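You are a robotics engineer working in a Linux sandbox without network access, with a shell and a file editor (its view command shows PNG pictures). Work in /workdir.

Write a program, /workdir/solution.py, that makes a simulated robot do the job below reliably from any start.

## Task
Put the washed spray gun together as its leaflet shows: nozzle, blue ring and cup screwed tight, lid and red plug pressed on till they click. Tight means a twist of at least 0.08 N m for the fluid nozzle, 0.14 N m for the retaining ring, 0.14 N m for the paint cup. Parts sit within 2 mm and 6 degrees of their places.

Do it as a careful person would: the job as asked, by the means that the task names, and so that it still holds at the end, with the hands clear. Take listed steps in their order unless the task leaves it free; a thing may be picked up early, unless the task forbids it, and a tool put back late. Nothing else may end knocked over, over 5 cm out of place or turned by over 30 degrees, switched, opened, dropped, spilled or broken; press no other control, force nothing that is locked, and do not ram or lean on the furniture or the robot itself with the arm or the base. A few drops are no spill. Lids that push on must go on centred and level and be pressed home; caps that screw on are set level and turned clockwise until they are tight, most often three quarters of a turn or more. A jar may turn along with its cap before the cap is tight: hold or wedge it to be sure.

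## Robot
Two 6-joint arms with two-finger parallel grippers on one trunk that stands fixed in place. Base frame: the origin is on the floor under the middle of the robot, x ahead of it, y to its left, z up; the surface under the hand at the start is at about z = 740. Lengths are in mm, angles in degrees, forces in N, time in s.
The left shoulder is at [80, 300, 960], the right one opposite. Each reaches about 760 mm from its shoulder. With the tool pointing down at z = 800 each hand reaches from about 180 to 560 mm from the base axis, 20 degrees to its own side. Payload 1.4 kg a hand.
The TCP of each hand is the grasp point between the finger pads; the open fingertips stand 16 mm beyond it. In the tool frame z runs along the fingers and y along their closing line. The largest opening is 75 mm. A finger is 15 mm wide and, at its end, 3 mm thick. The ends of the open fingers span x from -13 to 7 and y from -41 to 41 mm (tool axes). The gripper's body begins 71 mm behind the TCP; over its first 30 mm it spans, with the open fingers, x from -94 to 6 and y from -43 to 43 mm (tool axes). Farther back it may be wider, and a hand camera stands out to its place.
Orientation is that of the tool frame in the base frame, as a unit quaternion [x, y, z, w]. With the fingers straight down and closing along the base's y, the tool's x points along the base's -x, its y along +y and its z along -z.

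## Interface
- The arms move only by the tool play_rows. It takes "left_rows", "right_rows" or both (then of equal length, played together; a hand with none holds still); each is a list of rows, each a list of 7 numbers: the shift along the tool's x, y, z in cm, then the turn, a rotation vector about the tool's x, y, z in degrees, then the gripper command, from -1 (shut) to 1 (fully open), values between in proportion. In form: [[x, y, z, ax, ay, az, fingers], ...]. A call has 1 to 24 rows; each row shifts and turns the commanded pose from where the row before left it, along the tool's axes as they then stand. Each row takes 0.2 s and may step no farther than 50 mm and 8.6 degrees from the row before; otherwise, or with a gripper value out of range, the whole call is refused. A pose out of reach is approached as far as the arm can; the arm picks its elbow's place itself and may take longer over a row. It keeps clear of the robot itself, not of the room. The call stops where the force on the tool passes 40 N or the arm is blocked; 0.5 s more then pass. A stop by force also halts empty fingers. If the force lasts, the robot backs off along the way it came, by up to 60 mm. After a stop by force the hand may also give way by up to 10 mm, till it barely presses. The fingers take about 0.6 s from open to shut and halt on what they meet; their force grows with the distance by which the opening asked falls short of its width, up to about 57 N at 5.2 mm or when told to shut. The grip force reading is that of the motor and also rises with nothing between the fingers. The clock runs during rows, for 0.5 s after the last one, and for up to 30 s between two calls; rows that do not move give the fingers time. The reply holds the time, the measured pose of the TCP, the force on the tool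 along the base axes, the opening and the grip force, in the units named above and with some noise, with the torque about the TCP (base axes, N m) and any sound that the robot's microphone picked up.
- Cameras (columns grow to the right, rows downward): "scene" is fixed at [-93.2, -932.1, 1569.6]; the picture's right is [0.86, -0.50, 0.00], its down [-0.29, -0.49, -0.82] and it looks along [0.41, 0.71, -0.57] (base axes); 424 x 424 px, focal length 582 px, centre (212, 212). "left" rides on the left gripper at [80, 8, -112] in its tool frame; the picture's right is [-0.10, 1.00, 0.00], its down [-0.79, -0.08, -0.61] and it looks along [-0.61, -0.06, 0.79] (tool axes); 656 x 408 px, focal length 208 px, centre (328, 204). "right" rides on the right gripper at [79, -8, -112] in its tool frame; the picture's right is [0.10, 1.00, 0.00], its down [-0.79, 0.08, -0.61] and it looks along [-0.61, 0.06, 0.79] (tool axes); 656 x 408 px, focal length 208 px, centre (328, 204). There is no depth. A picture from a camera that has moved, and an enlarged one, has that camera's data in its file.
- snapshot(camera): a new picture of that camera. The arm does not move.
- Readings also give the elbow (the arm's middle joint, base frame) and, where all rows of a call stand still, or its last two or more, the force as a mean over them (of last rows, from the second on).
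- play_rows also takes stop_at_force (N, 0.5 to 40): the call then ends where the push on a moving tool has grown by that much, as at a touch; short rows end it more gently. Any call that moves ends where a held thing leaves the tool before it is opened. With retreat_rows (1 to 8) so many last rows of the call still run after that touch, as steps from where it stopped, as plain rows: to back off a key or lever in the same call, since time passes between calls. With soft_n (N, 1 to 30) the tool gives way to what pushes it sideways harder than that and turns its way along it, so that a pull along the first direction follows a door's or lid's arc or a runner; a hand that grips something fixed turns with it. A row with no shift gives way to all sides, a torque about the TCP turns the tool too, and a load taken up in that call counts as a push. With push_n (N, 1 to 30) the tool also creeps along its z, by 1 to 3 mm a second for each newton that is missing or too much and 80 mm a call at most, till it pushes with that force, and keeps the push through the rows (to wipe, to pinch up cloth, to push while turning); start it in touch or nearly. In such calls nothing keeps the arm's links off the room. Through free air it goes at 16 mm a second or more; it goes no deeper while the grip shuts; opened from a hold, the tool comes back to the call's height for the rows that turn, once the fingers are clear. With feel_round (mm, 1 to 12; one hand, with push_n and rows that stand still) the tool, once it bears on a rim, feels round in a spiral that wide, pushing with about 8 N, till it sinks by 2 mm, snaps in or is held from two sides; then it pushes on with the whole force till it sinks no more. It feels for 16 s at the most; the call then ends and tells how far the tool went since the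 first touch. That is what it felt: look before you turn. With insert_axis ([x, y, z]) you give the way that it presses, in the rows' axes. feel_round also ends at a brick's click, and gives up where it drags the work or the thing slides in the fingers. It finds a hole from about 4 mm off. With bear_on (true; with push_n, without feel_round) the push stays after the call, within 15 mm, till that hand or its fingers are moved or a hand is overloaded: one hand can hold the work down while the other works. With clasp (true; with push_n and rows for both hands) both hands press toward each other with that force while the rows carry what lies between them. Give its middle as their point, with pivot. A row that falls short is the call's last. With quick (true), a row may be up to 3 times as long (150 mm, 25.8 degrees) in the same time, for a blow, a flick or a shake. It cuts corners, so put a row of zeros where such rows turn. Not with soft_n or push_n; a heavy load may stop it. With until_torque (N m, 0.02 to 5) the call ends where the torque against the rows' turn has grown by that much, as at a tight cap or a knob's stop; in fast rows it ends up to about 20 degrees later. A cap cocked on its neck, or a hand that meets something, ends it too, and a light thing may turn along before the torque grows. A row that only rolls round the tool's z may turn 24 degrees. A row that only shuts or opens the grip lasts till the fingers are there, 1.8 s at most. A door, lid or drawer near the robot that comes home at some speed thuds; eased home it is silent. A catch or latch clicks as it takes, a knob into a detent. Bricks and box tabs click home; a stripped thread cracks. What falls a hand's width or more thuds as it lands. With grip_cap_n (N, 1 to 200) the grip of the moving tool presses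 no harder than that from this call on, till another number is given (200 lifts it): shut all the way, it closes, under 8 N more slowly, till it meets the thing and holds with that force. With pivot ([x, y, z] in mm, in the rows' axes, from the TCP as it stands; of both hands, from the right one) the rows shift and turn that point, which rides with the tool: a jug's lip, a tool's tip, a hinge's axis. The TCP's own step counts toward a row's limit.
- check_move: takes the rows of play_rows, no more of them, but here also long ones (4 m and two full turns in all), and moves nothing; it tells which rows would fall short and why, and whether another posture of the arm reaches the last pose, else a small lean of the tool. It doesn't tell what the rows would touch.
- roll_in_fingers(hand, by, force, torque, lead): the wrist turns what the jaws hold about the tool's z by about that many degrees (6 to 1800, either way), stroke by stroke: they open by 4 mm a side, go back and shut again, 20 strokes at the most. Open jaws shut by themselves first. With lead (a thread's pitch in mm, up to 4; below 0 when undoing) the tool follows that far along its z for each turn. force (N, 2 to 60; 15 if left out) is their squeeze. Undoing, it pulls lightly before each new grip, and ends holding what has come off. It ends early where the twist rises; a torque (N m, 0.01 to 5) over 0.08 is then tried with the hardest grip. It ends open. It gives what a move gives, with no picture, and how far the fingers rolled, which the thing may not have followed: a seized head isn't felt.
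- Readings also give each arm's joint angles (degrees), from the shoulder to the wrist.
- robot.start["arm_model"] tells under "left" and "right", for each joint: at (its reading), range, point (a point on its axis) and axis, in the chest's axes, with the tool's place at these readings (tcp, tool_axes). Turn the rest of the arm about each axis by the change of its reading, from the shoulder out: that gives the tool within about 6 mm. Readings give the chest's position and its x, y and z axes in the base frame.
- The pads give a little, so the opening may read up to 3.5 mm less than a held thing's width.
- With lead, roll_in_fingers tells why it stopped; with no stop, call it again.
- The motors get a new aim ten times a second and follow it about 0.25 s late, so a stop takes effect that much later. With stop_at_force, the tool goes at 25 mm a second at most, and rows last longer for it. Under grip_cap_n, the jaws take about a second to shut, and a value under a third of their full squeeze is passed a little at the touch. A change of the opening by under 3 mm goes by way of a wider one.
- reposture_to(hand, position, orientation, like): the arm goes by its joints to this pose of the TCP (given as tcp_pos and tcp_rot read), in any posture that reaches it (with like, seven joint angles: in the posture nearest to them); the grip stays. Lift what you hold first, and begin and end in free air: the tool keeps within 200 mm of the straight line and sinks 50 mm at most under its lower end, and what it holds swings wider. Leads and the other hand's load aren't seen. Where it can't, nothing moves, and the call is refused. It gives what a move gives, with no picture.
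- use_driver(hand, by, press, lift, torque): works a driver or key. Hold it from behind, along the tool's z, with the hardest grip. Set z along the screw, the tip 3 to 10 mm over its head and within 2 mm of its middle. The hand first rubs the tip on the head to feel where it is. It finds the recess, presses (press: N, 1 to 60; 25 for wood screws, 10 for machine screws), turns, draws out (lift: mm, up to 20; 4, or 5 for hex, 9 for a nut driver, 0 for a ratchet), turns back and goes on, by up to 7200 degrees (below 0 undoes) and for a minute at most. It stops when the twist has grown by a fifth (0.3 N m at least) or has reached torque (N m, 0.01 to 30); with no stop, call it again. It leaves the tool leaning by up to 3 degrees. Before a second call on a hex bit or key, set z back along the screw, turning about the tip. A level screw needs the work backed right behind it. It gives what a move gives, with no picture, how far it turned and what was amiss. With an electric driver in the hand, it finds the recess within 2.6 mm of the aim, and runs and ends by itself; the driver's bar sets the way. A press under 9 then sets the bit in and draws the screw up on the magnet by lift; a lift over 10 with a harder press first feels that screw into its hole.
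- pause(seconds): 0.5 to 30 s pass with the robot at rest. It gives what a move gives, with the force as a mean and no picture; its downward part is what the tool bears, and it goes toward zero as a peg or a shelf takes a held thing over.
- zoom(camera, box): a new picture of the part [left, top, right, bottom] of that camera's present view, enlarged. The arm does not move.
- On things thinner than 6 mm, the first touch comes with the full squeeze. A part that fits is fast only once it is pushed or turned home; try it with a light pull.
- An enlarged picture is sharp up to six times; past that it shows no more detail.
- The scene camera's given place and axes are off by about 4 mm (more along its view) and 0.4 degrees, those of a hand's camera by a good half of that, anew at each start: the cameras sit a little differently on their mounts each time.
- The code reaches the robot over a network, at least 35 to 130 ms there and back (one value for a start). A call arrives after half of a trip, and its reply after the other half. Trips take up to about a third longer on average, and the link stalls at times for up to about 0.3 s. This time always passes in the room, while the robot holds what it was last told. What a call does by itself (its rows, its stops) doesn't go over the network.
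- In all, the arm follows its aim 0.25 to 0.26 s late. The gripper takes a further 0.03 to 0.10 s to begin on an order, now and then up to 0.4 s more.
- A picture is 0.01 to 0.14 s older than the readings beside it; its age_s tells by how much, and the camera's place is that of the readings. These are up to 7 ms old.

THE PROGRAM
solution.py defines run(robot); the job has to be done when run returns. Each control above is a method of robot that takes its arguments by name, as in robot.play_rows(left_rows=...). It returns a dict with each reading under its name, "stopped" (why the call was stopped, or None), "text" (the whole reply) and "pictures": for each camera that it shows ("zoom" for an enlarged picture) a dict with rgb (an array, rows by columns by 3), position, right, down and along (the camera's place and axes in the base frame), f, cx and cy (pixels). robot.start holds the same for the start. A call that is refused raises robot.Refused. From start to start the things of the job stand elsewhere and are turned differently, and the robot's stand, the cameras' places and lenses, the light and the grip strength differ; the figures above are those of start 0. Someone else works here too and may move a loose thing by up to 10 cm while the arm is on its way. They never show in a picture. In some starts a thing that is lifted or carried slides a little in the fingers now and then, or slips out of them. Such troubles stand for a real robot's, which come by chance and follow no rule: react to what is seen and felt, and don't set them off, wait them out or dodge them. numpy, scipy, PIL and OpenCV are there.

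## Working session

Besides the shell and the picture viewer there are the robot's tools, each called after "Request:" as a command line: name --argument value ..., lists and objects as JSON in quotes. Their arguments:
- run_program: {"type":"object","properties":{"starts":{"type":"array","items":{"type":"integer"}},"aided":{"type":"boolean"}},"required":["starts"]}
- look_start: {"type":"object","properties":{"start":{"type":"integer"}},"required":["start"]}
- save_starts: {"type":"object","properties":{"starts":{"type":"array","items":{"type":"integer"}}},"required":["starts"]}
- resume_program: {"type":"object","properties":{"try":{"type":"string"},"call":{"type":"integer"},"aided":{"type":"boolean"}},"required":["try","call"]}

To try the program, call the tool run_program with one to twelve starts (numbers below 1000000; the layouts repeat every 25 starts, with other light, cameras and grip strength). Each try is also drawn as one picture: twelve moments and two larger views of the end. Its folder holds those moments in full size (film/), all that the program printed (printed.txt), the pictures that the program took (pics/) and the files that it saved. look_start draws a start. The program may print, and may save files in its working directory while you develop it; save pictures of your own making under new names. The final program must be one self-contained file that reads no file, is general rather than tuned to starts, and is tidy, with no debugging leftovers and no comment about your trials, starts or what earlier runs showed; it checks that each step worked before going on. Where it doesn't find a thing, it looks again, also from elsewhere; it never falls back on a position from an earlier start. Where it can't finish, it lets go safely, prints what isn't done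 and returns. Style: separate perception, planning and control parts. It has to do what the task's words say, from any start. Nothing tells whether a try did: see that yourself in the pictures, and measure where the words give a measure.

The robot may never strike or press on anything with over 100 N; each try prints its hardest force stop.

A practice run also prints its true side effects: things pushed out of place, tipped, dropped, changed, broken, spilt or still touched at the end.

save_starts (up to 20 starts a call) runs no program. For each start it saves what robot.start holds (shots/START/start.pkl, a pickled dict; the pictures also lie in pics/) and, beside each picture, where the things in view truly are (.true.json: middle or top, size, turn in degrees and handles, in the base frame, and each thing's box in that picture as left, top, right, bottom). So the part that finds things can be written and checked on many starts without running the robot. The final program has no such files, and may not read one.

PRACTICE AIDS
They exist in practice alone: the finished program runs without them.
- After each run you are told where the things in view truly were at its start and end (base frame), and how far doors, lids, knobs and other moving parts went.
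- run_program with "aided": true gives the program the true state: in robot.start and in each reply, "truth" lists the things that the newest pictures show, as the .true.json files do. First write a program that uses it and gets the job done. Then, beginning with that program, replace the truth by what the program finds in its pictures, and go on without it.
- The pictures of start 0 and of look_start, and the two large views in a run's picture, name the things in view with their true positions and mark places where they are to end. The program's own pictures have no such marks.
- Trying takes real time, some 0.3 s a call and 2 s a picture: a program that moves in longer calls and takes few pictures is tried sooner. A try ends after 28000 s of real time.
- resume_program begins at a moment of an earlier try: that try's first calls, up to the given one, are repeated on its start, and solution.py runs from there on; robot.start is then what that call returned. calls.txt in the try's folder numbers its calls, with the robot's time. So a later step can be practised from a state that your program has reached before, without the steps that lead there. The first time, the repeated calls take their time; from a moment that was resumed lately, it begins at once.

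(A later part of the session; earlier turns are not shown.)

```bash
cd /workdir && cat src/f_survey.py src/g_close.py src/k_plan.py
```

```text
# =====================================================================================
# Perception: where things stand on the table
# =====================================================================================

COLOURS = {     # usual tones and their spread
    "white": ((0.0, -0.04, 0.7), (0.05, 0.06, 0.25)),
    "black": ((-0.03, 0.02, -0.8), (0.06, 0.06, 0.35)),
    "steel": ((-0.04, -0.03, -0.25), (0.07, 0.09, 0.45)),
    "yellow": ((0.2, -0.95, -0.4), (0.1, 0.3, 0.5)),
    "blue": ((-0.65, 0.45, -0.9), (0.3, 0.2, 0.6)),
    "green": ((-0.65, -0.4, -0.4), (0.25, 0.15, 0.5)),
    "red": ((0.95, -0.12, -0.35), (0.3, 0.15, 0.4)),
}
WOOD = ((0.18, -0.3, -0.05), (0.08, 0.12, 0.35))


def colour_shares(view, palette, names):
    """For each named colour and each pixel, how surely it has that colour; 'table' names the bare table."""
    colours = cv2.GaussianBlur(palette.tones(view), (0, 0), float(np.clip(view.f / 500, 0.6, 1.5)))

    def likeness(usual, spread):
        return np.exp(-0.5 * (((colours - np.float32(usual)) / np.float32(spread)) ** 2).sum(2))

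    bare, wood = likeness(palette.table + [0, 0, -0.1], (0.05, 0.05, 0.25)), likeness(*WOOD)
    likes = [None if name == "table" else likeness(*COLOURS[name]) for name in names]
    return [bare / (bare + 0.05) if like is None else like / (like + bare + wood + 0.05) for like in likes]


class Volume:
    """The space over the table in cells, each with the share of the views that see each colour through it."""

    def __init__(self, views, palettes, table, names, grid, height):
        self.grid, self.table = grid, table
        self.heights = np.arange(grid.cell / 2, height, grid.cell)
        sums = np.zeros((len(names) + 1, len(self.heights), *grid.shape), np.float32)
        for view in views:
            free = np.float32(~hand_mask(view, 4))
            images = [free * share for share in colour_shares(view, palettes[view.hand], names)] + [free]
            nearness = np.float32(view.f / 208 * 300 ** 2 / (((grid.places - view.camera.p[:2]) ** 2).sum(2) + (view.camera.p[2] - table) ** 2))
            for first in range(0, len(images), 4):
                group = np.dstack(images[first:first + 4])
                for n, height in enumerate(self.heights):
                    laid = grid.lay(view, group, table + height).reshape(*grid.shape, -1)
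                    sums[first:first + 4, n] += np.moveaxis(laid, 2, 0) * nearness
        self.seen = sums[-1]
        self.shares = dict(zip(names, sums[:-1] / (self.seen + 0.1)))

    def slab(self, colour, low, high):
        layers = np.abs(self.heights - (low + high) / 2) <= max(high - low, self.grid.cell) / 2
        return self.shares[colour][layers].mean(0) if layers.any() else np.zeros(self.grid.shape, np.float32)

    def blob_scores(self, blob, foot):
        """How well a blob of one colour, and no more of that colour round it, fits at each cell, with its foot at this height."""
        size = int((blob.radius + 14) / self.grid.cell)
        offsets = (np.indices((2 * size + 1,) * 2) - size) * self.grid.cell
        radii, quarters = np.hypot(*offsets), np.round(np.arctan2(*offsets) / (np.pi / 2)) % 4

        def mean(slab, where):
            return cv2.filter2D(slab, -1, where / where.sum())

        body = (radii >= blob.hole) & (radii <= blob.radius)
        shell = (radii > blob.radius + 6) & (radii < blob.radius + 14)
        slab = self.slab(blob.colour, foot + blob.low, foot + blob.high)
        above = self.slab(blob.colour, foot + blob.high + 8, foot + blob.high + 20)
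        around = [mean(slab, shell & (quarters == n)) for n in range(4)] + [mean(above, body)]
        return mean(slab, body) - 0.5 * np.mean(around, 0) - 0.5 * np.max(around, 0)

    def candidates(self, blob, feet, taken=False, count=4):
        """The likeliest places of a blob's foot, as (score, place), the best first. taken: cells that something else explains."""
        scores = np.array([self.blob_scores(blob, foot) for foot in feet])
        best, found = scores.max(0) - 0.3 * taken, []
        for _ in range(count):
            cell = np.unravel_index(best.argmax(), best.shape)
            apart = np.linalg.norm(self.grid.places - self.grid.places[cell], axis=2)
            weights = np.maximum(best - best[cell] + 0.1 * abs(best[cell]) + 1e-6, 0) * (apart < 8)
            place = np.tensordot(weights, self.grid.places) / weights.sum()
            found.append((float(best[cell]), np.array([*place, self.table + feet[scores[:, cell[0], cell[1]].argmax()]])))
            best[apart < blob.radius + 10] = -1
        return found

    def gun_candidates(self, count=4):
        """The likeliest tops of the gun's head and inlet, as (score, head, inlet), the best first."""
        aside, higher = INLET_FROM_HEAD
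        feet, found = HEAD_HEIGHT + np.arange(-6, 7, 3.0), []
        columns = self.blob_scores(HEAD_BLOB, HEAD_HEIGHT)
        for score, inlet in self.candidates(INLET_BLOB, feet + higher, count=2 * count):
            ring = np.abs(np.linalg.norm(self.grid.places - inlet[:2], axis=2) - aside) < 5
            cell = np.unravel_index(np.where(ring, columns, -1).argmax(), ring.shape)
            head = np.array([*self.grid.places[cell], self.table + HEAD_HEIGHT])
            found.append((score + columns[cell], head, np.array([*inlet[:2], head[2] + higher])))
        return sorted(found, key=lambda entry: -entry[0])[:count]

    def hidden(self):
        """The cells through which hardly any view sees the bare table."""
        return (self.shares["table"] < 0.15) & (self.seen > 0.5)

    def covered(self, obstacles, margin, heights=(10,)):
        """The cells over which, at one of these heights, an obstacle is within the margin."""
        cells = np.zeros(self.grid.shape, bool)
        for obstacle, height in itertools.product(obstacles, heights):
            points = np.dstack([self.grid.places, np.full(self.grid.shape, self.table + height)]).reshape(-1, 3)
            cells |= Room([obstacle]).distance(points).reshape(self.grid.shape) < margin
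        return cells

    def guesses(self, parts, taken):
        """For each part, the places where it may stand, the likeliest first. taken: cells that something else explains."""
        hidden = np.pad(np.uint8(self.hidden()[1]), 20, mode="edge")
        large = cv2.dilate(cv2.erode(hidden, np.ones((27, 27), np.uint8)), np.ones((39, 39), np.uint8))[20:-20, 20:-20] > 0
        taken, found = taken | large, {}
        for part in sorted(parts, key=lambda p: (p.blob.colour == "steel", -p.blob.radius)):
            found[part.name] = [place for _, place in self.candidates(part.blob, np.unique([part.holder[0], 0.0]), taken)]
            taken = taken | (np.linalg.norm(self.grid.places - found[part.name][0][:2], axis=2) < part.shape.radius + 3)
        return found

    def clutter(self, explained):
        """Boxes round whatever else hides the table from all sides."""
        hidden = self.hidden()
        footprint = cv2.morphologyEx(np.uint8(hidden[1] & ~explained), cv2.MORPH_OPEN, np.ones((3, 3), np.uint8))
        count, labels = cv2.connectedComponents(footprint)
        boxes = []
        for cells in (labels == n for n in range(1, count)):
            middle, size, yaw = cv2.minAreaRect(np.float32(self.grid.places[cells]))
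            height = min(30, self.grid.cell * np.cumprod(hidden[:, cells].mean(1) > 0.5).sum())
            if cells.sum() >= 20 and np.prod(size) < 2 * cells.sum() * self.grid.cell ** 2:
                x, y = np.array(size) / 2 + 2
                boxes.append(block(upright([*middle, self.table], yaw), (-x, x), (-y, y), (0, height)))
        return boxes


def find_boards(points, table):
    """Slabs round the flat things, such as leaflets, on which many of these points lie."""
    points, boards = points[points[:, 2] > table + 10], []
    chance = np.random.default_rng(0)
    while len(points) > 25:
        trios = points[chance.integers(len(points), size=(300, 3))]
        normals = unit(np.cross(trios[:, 1] - trios[:, 0], trios[:, 2] - trios[:, 0]) + 1e-9)
        near = np.abs(normals @ points.T - (normals * trios[:, 0]).sum(1)[:, None]) < 3
        on = near[near.sum(1).argmax()]
        groups = connected_components(np.linalg.norm(points[on, None] - points[on], axis=2) < 70)[1]
        on[on] = groups == np.bincount(groups).argmax()
        if on.sum() < 25:
            break
        middle = points[on].mean(0)
        normal = np.linalg.svd(points[on] - middle, full_matrices=False)[2][2]
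        level = unit(np.cross(UP, normal))
        frame = Pose(middle, np.array([level, np.cross(normal, level), normal]).T)
        local = frame.into(points[on])
        low, high = local.min(0) - [15, 30, 2], local.max(0) + [15, 30, 2]
        boards.append(block(frame, *zip(low, high)))
        points = points[Room(boards[-1:]).distance(points) > 10]
    return boards


# =====================================================================================
# Perception: close looks
# =====================================================================================

FAIR_SUPPORT = 0.42     # the share of an outline that has to lie on edges


def colour_match(view, palette, part, body, others):
    """The share of the part's bulk that has its colour."""
    blob, angles = part.blob, np.radians(np.arange(0, 360, 20))
    points = body.pose.out([(r * np.cos(a), r * np.sin(a), z) for a in angles
                            for r in np.linspace(max(blob.hole, blob.radius / 2), blob.radius, 3) for z in np.linspace(blob.low, blob.high, 4)])
    points = points[in_sight(view, points, others)]
    if len(points) < 10:
        return 0.0
    return float(sample(colour_shares(view, palette, [blob.colour])[0], view.project(points)[0][None]).mean())


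def spot_part(view, palette, part, guess, span, yaws, others):
    """The part where it stands within the span of the guess and is turned by about one of these yaws; or None."""
    body = search([view], [guess.turned(UP * yaw) for yaw in yaws], (span, span, 0), others)
    body = search([view], [body], (2, 2, 0), others)
    fit = refine([view], body, [2, 2, 1, 0, 0, 5], others)
    if fit.support > FAIR_SUPPORT and fit.count > 60 and colour_match(view, palette, part, fit.body, others) > 0.25:
        return fit.body
    return None


def spot_place(views, shape, guess):
    """A place on the gun, from views on both sides of it."""
    body = search(views, [Body(shape, upright(guess))], (16, 16, 10))
    fits = [refine([view], search([view], [body], (2, 2, 2)), [1, 1, 1, 0, 0, 0]) for view in views]
    middles = np.array([fit.body.middle for fit in fits])
    rays = unit(middles - [view.camera.p for view in views])
    firm = np.eye(3) - 0.97 * rays[:, :, None] * rays[:, None]
    middle = np.linalg.solve(firm.sum(0), (firm @ middles[..., None]).sum(0))[:, 0]
    return Fit(Body(shape, upright(middle - shape.middle)), min(fit.support for fit in fits), min(fit.count for fit in fits))


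def anchor(view, place, others):
    """Corrects the view so that it shows the place where that is known to be."""
    fit = refine([view], search([view], [place], (5, 5, 6), others), [1, 1, 1, 0, 0, 0], others, reach=1.0)
    if fit.support > FAIR_SUPPORT and fit.count > 30:
        view.camera, view.tool = (pose.shifted(place.pose.p - fit.body.pose.p) for pose in (view.camera, view.tool))
        return True
    return False


def relate(views, place, trials, spans, others):
    """Fits a part, which is about as one of the trial bodies, relative to its place on the gun."""
    for view in views:
        anchor(view, place, others + trials[:1])
    others = others + [place]
    fits = [refine(views, body, [2, 2, 2, 3, 3, 5], others, reach=2.0) for body in (trials[0], search(views, trials, spans, others))]
    return fits[1] if fits[1].support > fits[0].support + 0.03 else fits[0]


# =====================================================================================
# Planning: what is in the way
# =====================================================================================

@dataclass
class Obstacle:
    """A box, or with `round` a cylinder about its z, grown by `pad`."""
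    pose: Pose
    half: tuple
    pad: float = 0.0
    round: bool = False


def rod(a, b, radius):
    along = unit(np.subtract(b, a) + 1e-6)
    across = unit(np.cross(along, [0.6, 0.48, 0.64]))
    axes = np.array([across, np.cross(along, across), along]).T
    return Obstacle(Pose(np.add(a, b) / 2, axes), (0, 0, np.linalg.norm(np.subtract(b, a)) / 2), radius)


def drum(frame, radius, low, high):
    return Obstacle(frame @ upright([0, 0, (low + high) / 2]), (radius, radius, (high - low) / 2), round=True)


def block(frame, x, y, z):
    return Obstacle(frame @ upright(np.mean([x, y, z], axis=1)), np.ptp([x, y, z], axis=1) / 2)


class Room:
    """A set of obstacles that tells the distance to the nearest."""

    def __init__(self, obstacles):
        self.places = np.array([o.pose.p for o in obstacles])[:, None]
        self.axes = np.array([o.pose.R for o in obstacles])
        self.halves = np.array([o.half for o in obstacles], float)[:, None]
        self.pads = np.array([o.pad for o in obstacles])[:, None]
        self.round = np.array([o.round for o in obstacles])

    def distance(self, points):
        local = np.abs((points - self.places) @ self.axes)
        local[self.round, :, 0] = np.hypot(local[self.round, :, 0], local[self.round, :, 1])
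        local[self.round, :, 1] = 0
        beyond = local - self.halves
        return (np.linalg.norm(np.maximum(beyond, 0), axis=2) + np.minimum(beyond.max(2), 0) - self.pads).min(0)


def gun_obstacles(gun):
    """gun: the frame at the top of the head, with x toward the handle."""
    aside, height = INLET_FROM_HEAD
    inlet = gun @ upright([-aside, 0, height])
    rods = [((15, 0, -93), (150, 0, -126), 20), ((15, 0, -39), (100, 0, -63), 10), ((-15, 0, -76), (-aside, 0, -76), 11),
            ((0, -32, -98), (0, 32, -98), 10)]
    return ([drum(gun, 7, -21, 0), drum(gun, 18, -145, -20.7), drum(inlet, 7, -13, 0), drum(inlet, 11, -35, -12),
             block(gun, (50, 90), (-28, 28), (-181, -96)), block(gun, (-40, 110), (-45, 45), (-181, -170))]
            + [rod(gun.out(a), gun.out(b), radius) for a, b, radius in rods])


def body_obstacle(body):
    return drum(body.pose, body.shape.radius, body.shape.bottom, body.shape.top)


CAMERA_BALL = (np.array([84.0, 0.0, -118.0]), 25.0)


def arm_obstacles(arm, q):
    """One arm as it stands in the way of the other, with the berth that the robot keeps between them."""
    tool, joints = arm.model.tool(q, 0.0), arm.model.stand.out(arm.chain.frames(q)[1])
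    wide = arm.opening / 2
    solids = [rod(joints[1], joints[2], 50), rod(joints[2], joints[3], 45), rod(joints[3], joints[4], 42),
              rod(joints[4], tool.out([-44, 0, -110]), 42), block(tool, (-94, 8), (-wide - 40, wide + 40), (-101, -50)),
              block(tool, (-60, 7), (-wide - 25, wide + 25), (-50, -20)), block(tool, (-25, 7), (-wide - 10, wide + 10), (-20, 16)),
              rod(tool.out([0, 0, -120]), tool.out(CAMERA_BALL[0]), CAMERA_BALL[1])]
    return [replace(solid, pad=solid.pad + 25) for solid in solids]


def strung(a, b, count):
    return np.linspace(np.array(a, float), np.array(b, float), count)


def finger_points(opening):
    """Points on the edges of the fingers, in the tool frame."""
    edges = [strung(a, b, 5) for solid in hand_solids(opening)[:4] for a, b in zip(solid[:4], solid[4:])]
    return np.vstack(edges)


def bulk_balls(model, q):
    """Balls that cover the arm and the hand, but for the fingers."""
    tool, joints = model.tool(q, 0.0), model.stand.out(model.chain.frames(q)[1])
    plate = [(x, y, -85) for x in (-80, -44, -8) for y in (-31, 0, 31)]
    groups = [(tool.out(plate), 22), (tool.out(strung((10, 0, -120), (60, 0, -120), 3)), 18), (tool.out([CAMERA_BALL[0]]), CAMERA_BALL[1]),
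              (strung(tool.out([-44, 0, -120]), joints[4], 3), 40), (strung(joints[4], joints[3], 3), 42), (strung(joints[3], joints[2], 7), 45)]
    return np.vstack([g for g, _ in groups]), np.concatenate([np.full(len(g), radius) for g, radius in groups])


def load_points(body):
    """Points round a held body, in its pose's parent frame."""
    angles = np.radians(np.arange(0, 360, 30))
    heights = np.linspace(0, body.shape.top, 4)
    return body.pose.out([(body.shape.radius * np.cos(a), body.shape.radius * np.sin(a), z) for a in angles for z in heights])


# =====================================================================================
# Planning: grasps, viewpoints and paths
# =====================================================================================

FINGER_GAP = 6.0        # between each open finger and the part


@dataclass
class Grasp:
    take: float         # the heading of the hand where it takes the part
    lean: float
    put: float          # its heading at the gun
    span: tuple         # the headings that it can have there


def level_way(heading):
    return np.array([np.cos(heading * RAD), np.sin(heading * RAD), 0.0])


def grasp_pose(part, foot, heading, lean):
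    """The tool's pose that holds the part, whose lowest point is at foot, between the fingertips."""
    axes = tool_axes(heading, lean)
    ahead = np.clip(7 * np.cos(lean * RAD) - 0.15 * lean, 0, 5)
    return Pose(foot + part.pinch * UP - ahead * level_way(heading) - axes @ FINGER_CORNER, axes)


class Planner:
    """Judges the poses of one arm among obstacles."""

    def __init__(self, arm, obstacles):
        self.arm, self.model, self.room = arm, arm.model, Room(obstacles)
        self.shoulder = arm.chain.points[0]

    def angles(self, pose):
        """Joint angles for a pose, or None."""
        facing = bearing(pose.p - self.shoulder)
        q = self.model.motor_angles(pose, np.array([-facing, 25, 90, 30, 90, 0.0]))
        return q if q is not None and self.arm.chain.margin(q) > 3 and q[2] > 15 else None

    def clearances(self, q, opening, load=None, graze=0.0):
        """How far the fingers, with what they hold, and the rest of the arm stay from everything.

        The fingers count as `graze` higher than they are, where they are meant to come near what is below.
        """
        tool = self.model.tool(q, 0.0)
        tips = finger_points(opening) if load is None else np.vstack([finger_points(opening), load_points(load)])
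        centres, radii = bulk_balls(self.model, q)
        gaps = self.room.distance(np.vstack([tool.out(tips) + graze * UP, centres]))
        return gaps[:len(tips)].min(), (gaps[len(tips):] - radii).min()

    def cost(self, pose, opening, tip_room=6.0):
        """Low for a pose well within reach and well clear; infinite for one that cannot be had."""
        q = self.angles(pose)
        if q is None:
            return np.inf
        tips, bulk = self.clearances(q, opening, graze=4.0)
        if tips < min(tip_room, 2.0) or bulk < 4:
            return np.inf
        tight = [1 - self.arm.chain.margin(q) / 20, 1 - (q[2] - 15) / 35, 1 - tips / tip_room, 1 - bulk / 25]
        return float((np.maximum(tight, 0) ** 2).sum())

    def headings(self, point, step=10):
        return bearing(point - self.shoulder) + np.arange(-70, 71, step)

    def is_free(self, start, goal, load, margin):
        tools = [self.arm.chain.pose(q) for q in (start, goal)]
        length = np.linalg.norm(tools[1].p - tools[0].p) + 3 * np.abs(goal - start).max()
        return all(min(self.clearances(q, self.arm.opening, load)) >= margin for q in np.linspace(start, goal, int(length / 20) + 3)[1:-1])

    def path(self, goal, load=None):
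        """Joint angles to pass on a free way to the goal, ending with it; or None."""
        start = self.arm.q
        margin = min(18.0, *(0.8 * min(self.clearances(q, self.arm.opening, load)) for q in (start, goal)))
        if self.is_free(start, goal, load, margin):
            return [goal]
        exits, entries = ([q] + self.retreats(q) for q in (start, goal))
        exits = [q for q in exits if q is start or self.is_free(start, q, load, margin)]
        entries = [q for q in entries if q is goal or self.is_free(q, goal, load, margin)]
        ways = [[a, b] for a in exits for b in entries]
        ways += [[a, self.rest_angles(), b] for a in exits for b in entries]
        for way in sorted(ways, key=lambda w: np.abs(np.diff([start, *w, goal], axis=0)).max(1).sum())[:40]:
            if all(self.is_free(a, b, load, margin) for a, b in zip(way, way[1:])):
                return [q for q in way if q is not start and q is not goal] + [goal]
        return None

    def retreats(self, q):
        """Postures above and behind this one."""
        tool = self.model.tool(q, 0.0)
        back = -level_way(bearing(tool.p - self.shoulder))
        shifts = [UP * up + back * far for up, far in ((50, 0), (110, 20), (180, 60), (20, 80), (100, 130), (260, 100))]
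        return [q for q in (self.angles(tool.shifted(shift)) for shift in shifts) if q is not None]

    def rest_angles(self):
        side = SIDE[self.arm.hand]
        return self.angles(Pose(np.array([300, side * 340, 1000.0]), tool_axes(side * 5, 30)))

    def viewpoint(self, point, headings, elevations=(20, 30), distances=(240, 280), seen=lambda eye: 0.0):
        """Joint angles from which the camera sees the point below its fingers; `seen` adds a cost for each place of the camera."""
        best, best_cost = None, np.inf
        for heading, elevation, distance, below in itertools.product(headings, elevations, distances, (22, 32, 12)):
            eye = point - distance * (level_way(heading) * np.cos(elevation * RAD) - UP * np.sin(elevation * RAD))
            cost = seen(eye) + distance / 500 + abs(below - 22) / 100
            if cost < best_cost:
                axes = tool_axes(heading, 52.4 - elevation + below)
                pose = Pose(eye - axes @ self.model.mount().p, axes)
                cost += self.cost(pose, self.arm.opening, tip_room=30) if self.room.distance(pose.p[None])[0] > 20 else np.inf
                if cost < best_cost:
                    best, best_cost = pose, cost
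        return None if best is None else self.angles(best)

    def turning_span(self, part, foot, lean):
        """The widest run of headings in which the hand can hold the part at this place, and the cost of each."""
        headings = self.headings(foot)
        costs = np.array([self.cost(grasp_pose(part, foot, heading, lean), part.width + 2 * FINGER_GAP) for heading in headings])
        runs = [list(run) for good, run in itertools.groupby(range(len(costs)), lambda n: costs[n] < 0.45) if good]
        run = max(runs, key=len, default=[])
        return headings[run], costs[run]

    def grasps(self, part, body, seat, yaw):
        """Ways to take the part and bring it to its seat, the best first. yaw: how it has to stand there, or None."""
        found, its_yaw = [], bearing(body.pose.R[:, 0])
        takes = self.headings(body.pose.p)
        if part.shape.period == 60:     # by two flats
            takes = takes[7] + wrap(its_yaw - takes[7], 60) + np.array([-60, 0, 60])
        for lean in range(10, 56, 5):
            take_costs = [self.cost(grasp_pose(part, body.pose.p, take, lean), part.width + 2 * FINGER_GAP) for take in takes]
            if not np.isfinite(min(take_costs)):
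                continue
            span, costs = self.turning_span(part, seat, lean)
            if len(span) < (8 if part.fit == "screw" else 2):
                continue
            middle = (span[0] + span[-1]) / 2
            for take, cost in zip(takes, take_costs):
                put = middle if yaw is None else middle + wrap(take + yaw - its_yaw - middle, 180)
                cost += np.interp(put, span, costs, np.inf, np.inf) + ((put - middle) / 80) ** 2
                cost += ((lean - 30) / 50) ** 2 + ((take - np.median(takes)) / 200) ** 2
                cost += max(0, 1 - np.ptp(span) / (100 if part.fit == "screw" else 50))
                if np.isfinite(cost):
                    found.append((cost, Grasp(take, lean, put, (span[0], span[-1]))))
        return [grasp for _, grasp in sorted(found, key=lambda pair: pair[0])]
```

```bash
cd /workdir && cat src/m_control.py src/n_bench.py src/p_job.py dev/rec.py dev/x0.py dev/x.py
```

```text
# =====================================================================================
# Control: one arm
# =====================================================================================

class Trouble(Exception):
    """A step did not go as it should."""


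def blend(a, b, t):
    return Pose(a.p + t * (b.p - a.p), turn(t * rotvec(b.R @ a.R.T)) @ a.R)


def eased(count):
    """Shares of a way, one for each row, that start and end gently."""
    speeds = np.minimum(1.0, np.minimum(np.arange(1, count + 1), np.arange(count, 0, -1)) / 2.5)
    return np.cumsum(speeds) / speeds.sum()


class Arm:
    """Moves one hand in true coordinates, and takes its pictures."""
    FULL_OPENING = 75.0
    FRICTION = np.array([0.06, 0.17, 0.1, 0.2, 0.15, 0.22])     # how far each joint trails its aim

    def __init__(self, robot, hand):
        self.robot, self.hand = robot, hand
        self.model = ArmModel(robot.start, hand)
        self.chain = self.model.chain
        self.q, self.slack = self.chain.at.copy(), np.zeros(6)
        self.read(robot.start)
        self.aim = self.q.copy()            # the joint angles that the last command asks for
        self.doubt = 1.0                    # how unsure that is, as a share of the scatter of one move
        self.grip = 2 * self.opening / self.FULL_OPENING - 1
        self.load = None                    # the held body, in the tool's frame

    def read(self, reply):
        self.reply = reply
        read = Pose(np.array(reply[self.hand + "_tcp_pos"]), Rotation.from_quat(reply[self.hand + "_tcp_rot"]).as_matrix())
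        coarse = np.array(reply[self.hand + "_joint angles"])[Chain.USED]
        q = self.chain.solve(read, coarse)
        self.moved_to(coarse if q is None else q)
        self.opening = reply[self.hand + "_opening"]
        self.force = np.array(reply[self.hand + "_force"])
        self.torque = np.array(reply[self.hand + "_wrist_torque"])

    def moved_to(self, q):
        """Each link trails its motor within the joint's play."""
        self.slack = np.clip(self.slack - (q - self.q) / ArmModel.PRIOR[9], -1, 1)
        self.q = q

    @property
    def tool(self):
        return self.model.tool(self.q, self.slack)

    @property
    def held(self):
        return Body(self.load.shape, self.tool @ self.load.pose)

    def play(self, aims, rest=0, **options):
        """Commands these joint angles, a row each, and then rows that stand still. Returns why it stopped short, or None."""
        aims = list(aims) + [None] * rest
        for first in range(0, len(aims), 24):
            rows, before = [], self.chain.pose(self.aim)
            for q in aims[first:first + 24]:
                row = np.zeros(6)
                if q is not None:       # the robot takes shifts to a tenth of a millimetre
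                    step = before.inverse() @ self.chain.pose(q)
                    row = np.round(np.r_[step.p / 10, rotvec(step.R)], 2)
                    before, self.aim = before @ Pose(10 * row[:3], turn(row[3:])), q
                rows.append([*row.tolist(), float(np.clip(self.grip, -1, 1))])
            self.read(self.robot.play_rows(**{self.hand + "_rows": rows}, **options))
            stopped = self.reply["stopped"] or next((line for line in self.reply["text"].splitlines() if "out of reach" in line), None)
            exact = self.chain.solve(before, self.aim)
            if stopped or exact is None or "push_n" in options or "soft_n" in options:
                self.aim, self.doubt = self.q.copy(), 2.0
            else:
                self.aim = exact
            if stopped:
                return stopped
        return None

    def learn(self, expected, way):
        """Where the joints come to rest in free air tells what the command truly asks for."""
        self.doubt += 0.04 + np.abs(way).max() / 40
        gain = self.doubt / (1 + self.doubt)
        self.aim, self.doubt = self.aim + gain * (self.q - expected), self.doubt * (1 - gain)

    def joint_rows(self, start, goal, step=40.0, swing=7.5):
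        for count in range(1, 200):
            aims = [start + t * (goal - start) for t in eased(count)]
            poses = [self.chain.pose(q) for q in [start] + aims]
            if all(np.linalg.norm(b.p - a.p) <= step and np.linalg.norm(rotvec(b.R @ a.R.T)) <= swing
                   for a, b in zip(poses, poses[1:])):
                return aims

    def go_joints(self, path, rest=0):
        """A move through free air by way of these joint angles."""
        way = path[-1] - ([self.q] + path)[-2]
        corners = [self.aim] + path[:-1] + [path[-1] + np.sign(way) * self.FRICTION]
        stopped = self.play([q for a, b in zip(corners, corners[1:]) for q in self.joint_rows(a, b)], rest)
        if not stopped:
            self.learn(path[-1], way)
        return stopped

    def angles_for(self, goal, guess=None):
        """The motor angles for a true pose that is approached from where the arm stands."""
        q = self.model.motor_angles(goal, self.q if guess is None else guess, self.slack)
        if q is None or self.chain.margin(q) < 1.5:
            raise Trouble("a pose is out of reach")
        way = self.model.true_angles(q, self.slack) - self.model.true_angles(self.q, self.slack)
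        slack = np.where(np.abs(way) > 0.03, -np.sign(way), self.slack)
        return q + self.model.true_angles(q, self.slack) - self.model.true_angles(q, slack)

    def follow(self, poses, start=None, free=True, rest=0, **options):
        """Takes the tool through true poses, a row each, leading each joint by its friction."""
        aims, first = [], self.q if start is None else self.angles_for(start)
        before = first
        for pose in poses:
            q = self.angles_for(pose, before)
            aims.append(q + np.clip(4 * (q - before) / max(np.abs(q - before).max(), 0.2), -1, 1) * self.FRICTION)
            before = q
        stopped = self.play(aims, rest, **options)
        if free and not stopped:
            self.learn(before, before - first)
        return stopped

    def go_line(self, goal, speed=100.0, start=None, **options):
        """A straight move at about this speed (mm a second)."""
        start = start or self.tool
        count = max(np.linalg.norm(goal.p - start.p) / (0.2 * speed), np.linalg.norm(rotvec(goal.R @ start.R.T)) / 6)
        return self.follow([blend(start, goal, t) for t in eased(int(np.ceil(count + 1.5)))], start, **options)

    def go_round(self, start, point, angle, sink=0.0, step=6.0, **options):
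        """Turns the tool from the start pose about the upright through a point, sinking as it goes."""
        shares = eased(int(np.ceil(abs(angle) / step + 1.5)))
        return self.follow([start.turned(UP * angle * t, point).shifted(-UP * sink * t) for t in shares], start, **options)

    def settle(self, goal, point=FINGER_CORNER, across=0.6, height=1.0, tries=10):
        """Brings a point of the tool to its place in the goal pose; each move scatters, so it may take several. Returns the miss."""
        for _ in range(tries):
            miss = goal.out(point) - self.tool.out(point)
            if np.hypot(*miss[:2]) < across and abs(miss[2]) < height and np.linalg.norm(rotvec(goal.R @ self.tool.R.T)) < 1:
                break
            self.go_line(goal, 25) if np.linalg.norm(miss) > 4 else self.follow([goal])
        return goal.out(point) - self.tool.out(point)

    def set_opening(self, opening):
        self.grip = float(np.clip(2 * opening / self.FULL_OPENING - 1, -1, 1))
        self.play([], rest=2, grip_cap_n=200)

    def squeeze(self, force):
        self.grip = -1.0
        self.play([], rest=2, grip_cap_n=force)

    def picture(self, box=None):
        """A view from the hand's camera, enlarged to the box if one is given."""
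        if box is None:
            picture = self.robot.snapshot(camera=self.hand)["pictures"][self.hand]
        else:
            picture = self.robot.zoom(camera=self.hand, box=[int(round(v)) for v in box])["pictures"]["zoom"]
        q = self.chain.solve(camera_pose(picture) @ self.model.given_mount.inverse(), self.q)
        if q is not None:
            self.moved_to(q)
        tool = self.tool
        return View(np.asarray(picture["rgb"]), picture["f"], np.array([picture["cx"], picture["cy"]]) - 0.5, self.hand,
                    self.q.copy(), self.slack.copy(), self.opening, tool, tool @ self.model.mount())

    def wide_view(self):
        """The camera's whole view as it stands, without taking a picture."""
        picture, tool = self.robot.start["pictures"][self.hand], self.tool
        return View(np.asarray(picture["rgb"]), picture["f"], np.array([picture["cx"], picture["cy"]]) - 0.5, self.hand,
                    self.q, self.slack, self.opening, tool, tool @ self.model.mount())

    def picture_of(self, point, radius):
        """An enlarged view of the ball round a point."""
        wide = self.wide_view()
        height, width = wide.rgb.shape[:2]
        ball = point + radius * np.vstack([wide.camera.R.T, -wide.camera.R.T])
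        pixels = wide.project(ball)[0]
        low, high = pixels.min(0), pixels.max(0)
        half = np.array([width, height]) / 2 * np.clip(((high - low) / [width, height]).max(), 1 / 6, 0.98)
        middle = np.clip((low + high) / 2, half, [width, height] - half)
        return self.picture([*(middle - half), *(middle + half)])


class Bench:
    """What is known of the bench and the things on it."""

    def __init__(self):
        self.table = 0.0
        self.parts = {}         # name: Body, for parts that are not in a hand
        self.places = {}        # head and inlet
        self.fitted = []        # names of the parts that are on the gun
        self.fixtures = []

    def stack(self, place):
        """A place on the gun with the parts that are on it."""
        base = self.places[place]
        on_it = [self.parts[name] for name in self.fitted if PARTS[name].place == place]
        return Body(Stack([Body(b.shape, base.pose.inverse() @ b.pose) for b in [base] + on_it]), base.pose)

    @property
    def gun(self):
        head, inlet = (self.places[name].pose.p for name in ("head", "inlet"))
        return upright(head, bearing(head - inlet))

    def obstacles(self, without=()):
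        table = block(upright([0, 0, self.table]), (200, 1500), (-1500, 1500), (-60, 0))
        parts = [body_obstacle(body) for name, body in self.parts.items() if name not in without]
        return [table] + self.fixtures + gun_obstacles(self.gun) + parts


class Job:
    def __init__(self, robot):
        self.arms = {hand: Arm(robot, hand) for hand in HANDS}
        self.bench = Bench()

    def other(self, arm):
        return self.arms["left" if arm.hand == "right" else "right"]

    def planner(self, arm, without=()):
        other = self.other(arm)
        load = [body_obstacle(other.held)] if other.load else []
        return Planner(arm, self.bench.obstacles(without) + arm_obstacles(other, other.q) + load)

    def travel(self, arm, goal):
        """Takes the arm on a free way to a pose or to joint angles."""
        planner = self.planner(arm)
        q = planner.angles(goal) if isinstance(goal, Pose) else goal
        path = None if q is None else planner.path(q, arm.load)
        if path is None:
            raise Trouble("no free way")
        stopped = arm.go_joints(path)
        if stopped:
            raise Trouble(stopped)

    def rest(self, arm):
        self.travel(arm, self.planner(arm).rest_angles())

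    def seat(self, part):
        return self.bench.places[part.place].pose.p + part.seat * UP

    def around(self, without=()):
        return [b for n, b in self.bench.parts.items() if n not in without] + list(self.bench.places.values())

    def pick(self, part):
        arm, body = self.arms[part.hand], self.bench.parts[part.name]
        yaw = bearing(self.bench.gun.R[:, 0]) if part.name == "air cap" else None
        grasp = Planner(arm, self.bench.obstacles([part.name])).grasps(part, body, self.seat(part), yaw)[0]
        above = UP * (part.shape.top - part.pinch + 25)
        arm.set_opening(part.width + 2 * FINGER_GAP)
        self.travel(arm, grasp_pose(part, body.pose.p, grasp.take, grasp.lean).shifted(above))
        others = self.around([part.name])
        views = [arm.picture_of(body.middle, part.shape.reach + 12)]
        yaws = np.arange(-20, 21, 5) if part.shape.period else [0]
        body, score = search(views[0], [Body(body.shape, body.pose.turned(UP * y, body.middle)) for y in yaws], 6, others, level=True)
        fit = refine(views, body, [3, 3, 0.7, 0, 0, 10], others)
        print(part.name, grasp, 'seen', fit.body.pose.p, bearing(fit.body.pose.R[:, 0]), round(fit.support, 2), fit.count)
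        body = fit.body
        if part.shape.period == 60:
            grasp.take += wrap(bearing(body.pose.R[:, 0]) - grasp.take, 60)
        goal = grasp_pose(part, body.pose.p, grasp.take, grasp.lean)
        arm.go_line(goal.shifted(above))
        print(arm.go_line(goal.shifted(UP * 3), 40), arm.settle(goal, across=0.8))
        views.append(arm.picture_of(body.middle, part.shape.reach + 6))
        fit = refine(views[1:], body, [1.5, 1.5, 1.5, 0, 0, 3], others)
        print(' low', fit.body.pose.p, round(fit.support, 2), fit.count)
        body = fit.body
        goal = grasp_pose(part, body.pose.p, grasp.take, grasp.lean)
        print(' settle', arm.settle(goal, across=0.8))
        arm.squeeze(part.squeeze)
        print(' opening', arm.opening, arm.reply[arm.hand + '_gripper_force'], arm.force)
        held = arm.tool.inverse() @ body.pose
        arm.load = Body(body.shape, held.shifted(-held.p * [0, 1, 0]))
        del self.bench.parts[part.name]
        print(' lift', arm.go_line(arm.tool.shifted(UP * 15), 25), arm.go_line(arm.tool.shifted(UP * 35), 60), arm.opening)
        return grasp

    def watch(self, arm, point):
        """Sets the other hand's camera where it sees the point from the side of this one's."""
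        watcher, facing = self.other(arm), bearing(point - arm.wide_view().camera.p)
        if watcher.opening > 10:
            watcher.set_opening(4)
        planner = self.planner(watcher)
        apart = lambda eye: ((abs(wrap(bearing(point - eye) - facing)) - 70) / 40) ** 2
        q = planner.viewpoint(point, facing + SIDE[arm.hand] * np.arange(40, 101, 10), seen=apart)
        if q is None:
            raise Trouble("no viewpoint")
        self.travel(watcher, q)

    def measure(self, part, wide=False):
        """Finds the held part against its place."""
        arm, place = self.arms[part.hand], self.bench.stack(part.place)
        held = arm.held
        point, size = (held.middle + place.middle) / 2, np.linalg.norm(held.middle - place.middle) / 2 + max(held.shape.reach, place.shape.reach)
        views = [a.picture_of(point, size) for a in (arm, self.other(arm))]
        fixed = [b for b in self.around() if np.hypot(*(b.pose.p - place.pose.p)[:2]) > 10]
        for view in views:
            if view is views[1]:
                view.foreign = (views[0].tool, views[0].opening)
            seen, _ = search(view, [place], 4, fixed + [held])
            fit = refine([view], seen, [1, 1, 1, 0, 0, 0], fixed + [held], reach=1.0)
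            print('  place', view.hand, fit.body.pose.p - place.pose.p, round(fit.support, 2), fit.count)
            view.camera, view.tool = (p.shifted(place.pose.p - fit.body.pose.p) for p in (view.camera, view.tool))
        fit = refine(views, held, [2, 2, 2, 3, 3, 5], fixed + [place], reach=2.5)
        print('  part', fit.body.pose.p - place.pose.p, 'moved', fit.body.pose.p - held.pose.p, 'tilt', fit.body.axis[:2] / RAD, round(fit.support, 2), fit.count)
        arm.load = Body(held.shape, arm.tool.inverse() @ fit.body.pose)
        self.shown = (views, [fit.body, place])
        return fit

    def holding(self, part, height, heading):
        """The tool's pose in which the held part stands upright over its place."""
        arm = self.arms[part.hand]
        tool, held = arm.tool, arm.held
        tool = tool.turned(np.cross(held.axis, UP) / RAD, held.pose.p)
        tool = tool.turned(UP * wrap(heading - bearing(np.cross(tool.R[:, 1], UP))), held.pose.p)
        return tool.shifted(self.bench.places[part.place].pose.p + height * UP - held.pose.p)

import pickle,glob,traceback
from PIL import Image
np.set_printoptions(precision=2,suppress=True,linewidth=200)
LOG=[];VIEWS=[];BASE=[0];SHOTS=[]
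class Rec:
    def __init__(s,robot,start=None): s.r=robot; s.start=start or robot.start; s.Refused=robot.Refused; s.truth=robot.start.get('truth')
    def __getattr__(s,n):
        f=getattr(s.r,n)
        def g(**k):
            o=f(**k)
            LOG.append((n,k,{a:b for a,b in o.items() if a!='pictures'}))
            if 'truth' in o: s.truth=o['truth']
            for l in o.get('text','').split('\n'):
                if l and not l.startswith(('t:','left_','right_','chest','stopped','picture','zoom')) and 'allow a turn' not in l and 'cx and cy' not in l: print('   >>',BASE[0]+len(LOG),l[:200])
            return o
        return g
_pic=Arm.picture
def _picture(s,box=None):
    v=_pic(s,box); v.call=BASE[0]+len(LOG); VIEWS.append(v); return v
Arm.picture=_picture
def plain(o):
    if isinstance(o,Pose): return ('Pose',o.p,o.R)
    if isinstance(o,Body): return ('Body',[n for n,s in SHAPES().items() if s is o.shape][0],plain(o.pose))
    if isinstance(o,(Obstacle,Grasp)): return ('D',type(o).__name__,{k:plain(v) for k,v in vars(o).items()})
    if isinstance(o,dict): return {k:plain(v) for k,v in o.items()}
    if isinstance(o,list): return [plain(v) for v in o]
    return o
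def SHAPES(): return {**{n:p.shape for n,p in PARTS.items()},'head':HEAD,'inlet':INLET}
def unplain(o):
    if isinstance(o,tuple) and o and isinstance(o[0],str):
        if o[0]=='Pose': return Pose(o[1],o[2])
        if o[0]=='Body': return Body(SHAPES()[o[1]],unplain(o[2]))
        if o[0]=='D': return globals()[o[1]](**unplain(o[2]))
    if isinstance(o,dict): return {k:unplain(v) for k,v in o.items()}
    if isinstance(o,list): return [unplain(v) for v in o]
    return o
def mark(J,tag,**extra):
    n=BASE[0]+len(LOG);print('== mark',tag,'call',n)
    st={k:v for k,v in J.arms['left'].robot.start.items()}
    pickle.dump(dict(n=n,start=st,bench=plain(vars(J.bench)),extra=plain(extra),arms={h:plain({**{k:v for k,v in vars(a).items() if k not in('robot','model','chain','reply')},'params':a.model.params,'stand':a.model.stand}) for h,a in J.arms.items()}),open(f'mark_{tag}.pkl','wb'))
def restore(robot,run,tag):
    d=pickle.load(open(glob.glob(f'/workdir/runs/{run:03d}_*')[0]+f'/mark_{tag}.pkl','rb'));BASE[0]=d['n']
    J=Job(Rec(robot,d['start']));vars(J.bench).update(unplain(d['bench']))
    for h,a in J.arms.items():
        v=unplain(d['arms'][h]);a.model.params=v.pop('params');a.model.stand=v.pop('stand');vars(a).update(v)
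    return J,unplain(d['extra'])
def show(views,bodies,size=400,crop=None):
    for v in views:
        im=v.rgb.copy()
        for b,col in zip(bodies,[(255,0,255),(0,255,255)]+[(255,255,0)]*9):
            _,px,_=seen_outline(v,b,1.2,[o for o in bodies if o is not b])
            for p in px: cv2.circle(im,tuple(np.round(p*16).astype(int).tolist()),12,col,-1,cv2.LINE_AA,4)
        im=np.ascontiguousarray(im[::-1,::-1]);cv2.putText(im,str(v.call),(4,16),0,.5,(255,255,0));SHOTS.append(im)
def dump(**extra):
    vs=[dict(f=v.f,centre=v.centre,hand=v.hand,q=v.q,slack=v.slack,opening=v.opening,tool=(v.tool.p,v.tool.R),camera=(v.camera.p,v.camera.R),call=v.call,foreign=v.foreign and (v.foreign[0].p,v.foreign[0].R,v.foreign[1])) for v in VIEWS]
    pickle.dump(dict(log=LOG,views=vs,**extra),open('log.pkl','wb'))
    for i,im in enumerate(SHOTS): Image.fromarray(im).save(f'shot{i:03d}.jpg',quality=92)
def run(robot):
    try: experiment(robot)
    except Exception: print(traceback.format_exc()[-900:])
    dump()

def put_set(J,part,grasp,top):
    A=J.arms[part.hand];place=J.bench.places[part.place]
    J.travel(A,J.holding(part,top+30,grasp.put))
    A.go_line(J.holding(part,top+6,grasp.put),40)
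    J.watch(A,place.pose.p+UP*top)
    J.measure(part);show(*J.shown)
    A.settle(J.holding(part,part.entry+3,grasp.put),A.load.pose.p)
    J.measure(part);show(*J.shown)
def lower(J,part,grasp,z,step=3,force=12):
    A=J.arms[part.hand];place=J.bench.places[part.place];h=(A.held.pose.p-place.pose.p)[2]
    while h>z:
        h0=h;h=max(z,h-step)
        r=A.go_line(J.holding(part,h,grasp.put),10,start=J.holding(part,h0,grasp.put),free=False,stop_at_force=force)
        print('   down',round(h,1),A.held.pose.p-place.pose.p,A.force,A.opening,r and r[:60])
        if r: return r
def tr(J,name):
    t=[t for t in J.arms['left'].robot.truth or [] if name in t['name']]
    return t and (t[0]['centre'],t[0]['yaw'],t[0]['tilt'],t[0]['foot_top_z'])
def heading(A): return bearing(np.cross(A.tool.R[:,1],UP))
def release(J,part,z=None,yaw=0,look=True):
    A=J.arms[part.hand];A.set_opening(part.width+10);A.load=None
    A.go_line(A.tool.shifted(UP*(part.shape.top-part.pinch+15)),40)
    J.bench.parts[part.name]=b=Body(part.shape,upright(J.seat(part),yaw));J.bench.fitted.append(part.name)
    if look:
        v=A.picture_of(b.middle,part.shape.reach+20);f=refine([v],b,[1,1,2,0,0,10],[x for x in J.around([part.name])],reach=2.5)
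        print('released',f.body.pose.p-b.pose.p,bearing(f.body.pose.R[:,0]),f.support,tr(J,part.name.split()[-1]));show([v],[f.body,J.bench.places[part.place]])
def screw(J,part,grasp,z,a,b,torque,n=30,pitch=1.):
    A=J.arms[part.hand];axis=J.bench.places[part.place].pose.p;hd=grasp.put
    for k in range(n):
        start=J.holding(part,z-(1.5 if k<2 else 0),hd)
        r=A.go_round(start,axis,b-hd,pitch*(hd-b)/360,free=False,until_torque=torque)
        print(k,'turn',A.held.pose.p-axis,round(heading(A),1),A.force,A.torque[2],A.opening,tr(J,part.name),r and r[30:100])
        if r: return
        z-=pitch*(hd-b)/360
        A.set_opening(part.width+9);start=J.holding(part,z,b);hd=a
        A.go_round(start,axis,hd-b,step=8)
        A.settle(J.holding(part,z,hd),A.load.pose.p,across=1,height=1.2)
        A.squeeze(part.squeeze)
SURVEY = ((330, 300, 960, -10, 45, 0), (370, 150, 1030, -25, 55, 50), (290, 130, 940, -5, 50, -50), (330, 140, 960, -5, 0, 0),
          (400, 60, 990, -10, 20, 0), (340, 80, 1040, -45, 45, 0), (490, 170, 970, -5, 15, 0), (540, 260, 1010, 0, 55, 25),
          (480, 340, 1000, -30, 40, -40), (450, 400, 1020, -35, 60, -20), (380, 270, 950, -50, 20, 20), (280, 250, 1060, 15, 40, -30))
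def experiment(robot):
    J=Job(Rec(robot))
    for h,A in J.arms.items():
        s=SIDE[h];P=Planner(A,[block(upright([0,0,0]),(0,1),(0,1),(0,1))])
        for x,y,z,hd,ln,ro in SURVEY:
            q=P.angles(Pose(np.array([x,s*y,z*1.]),tool_axes(s*hd,ln,s*ro)))
            if q is None: print('skip',h,x,y,z);continue
            r=A.go_joints([q],1)
            if r: print(r)
            A.picture()
        A.go_joints([P.rest_angles()])
    mark(J,'surveyed')
```

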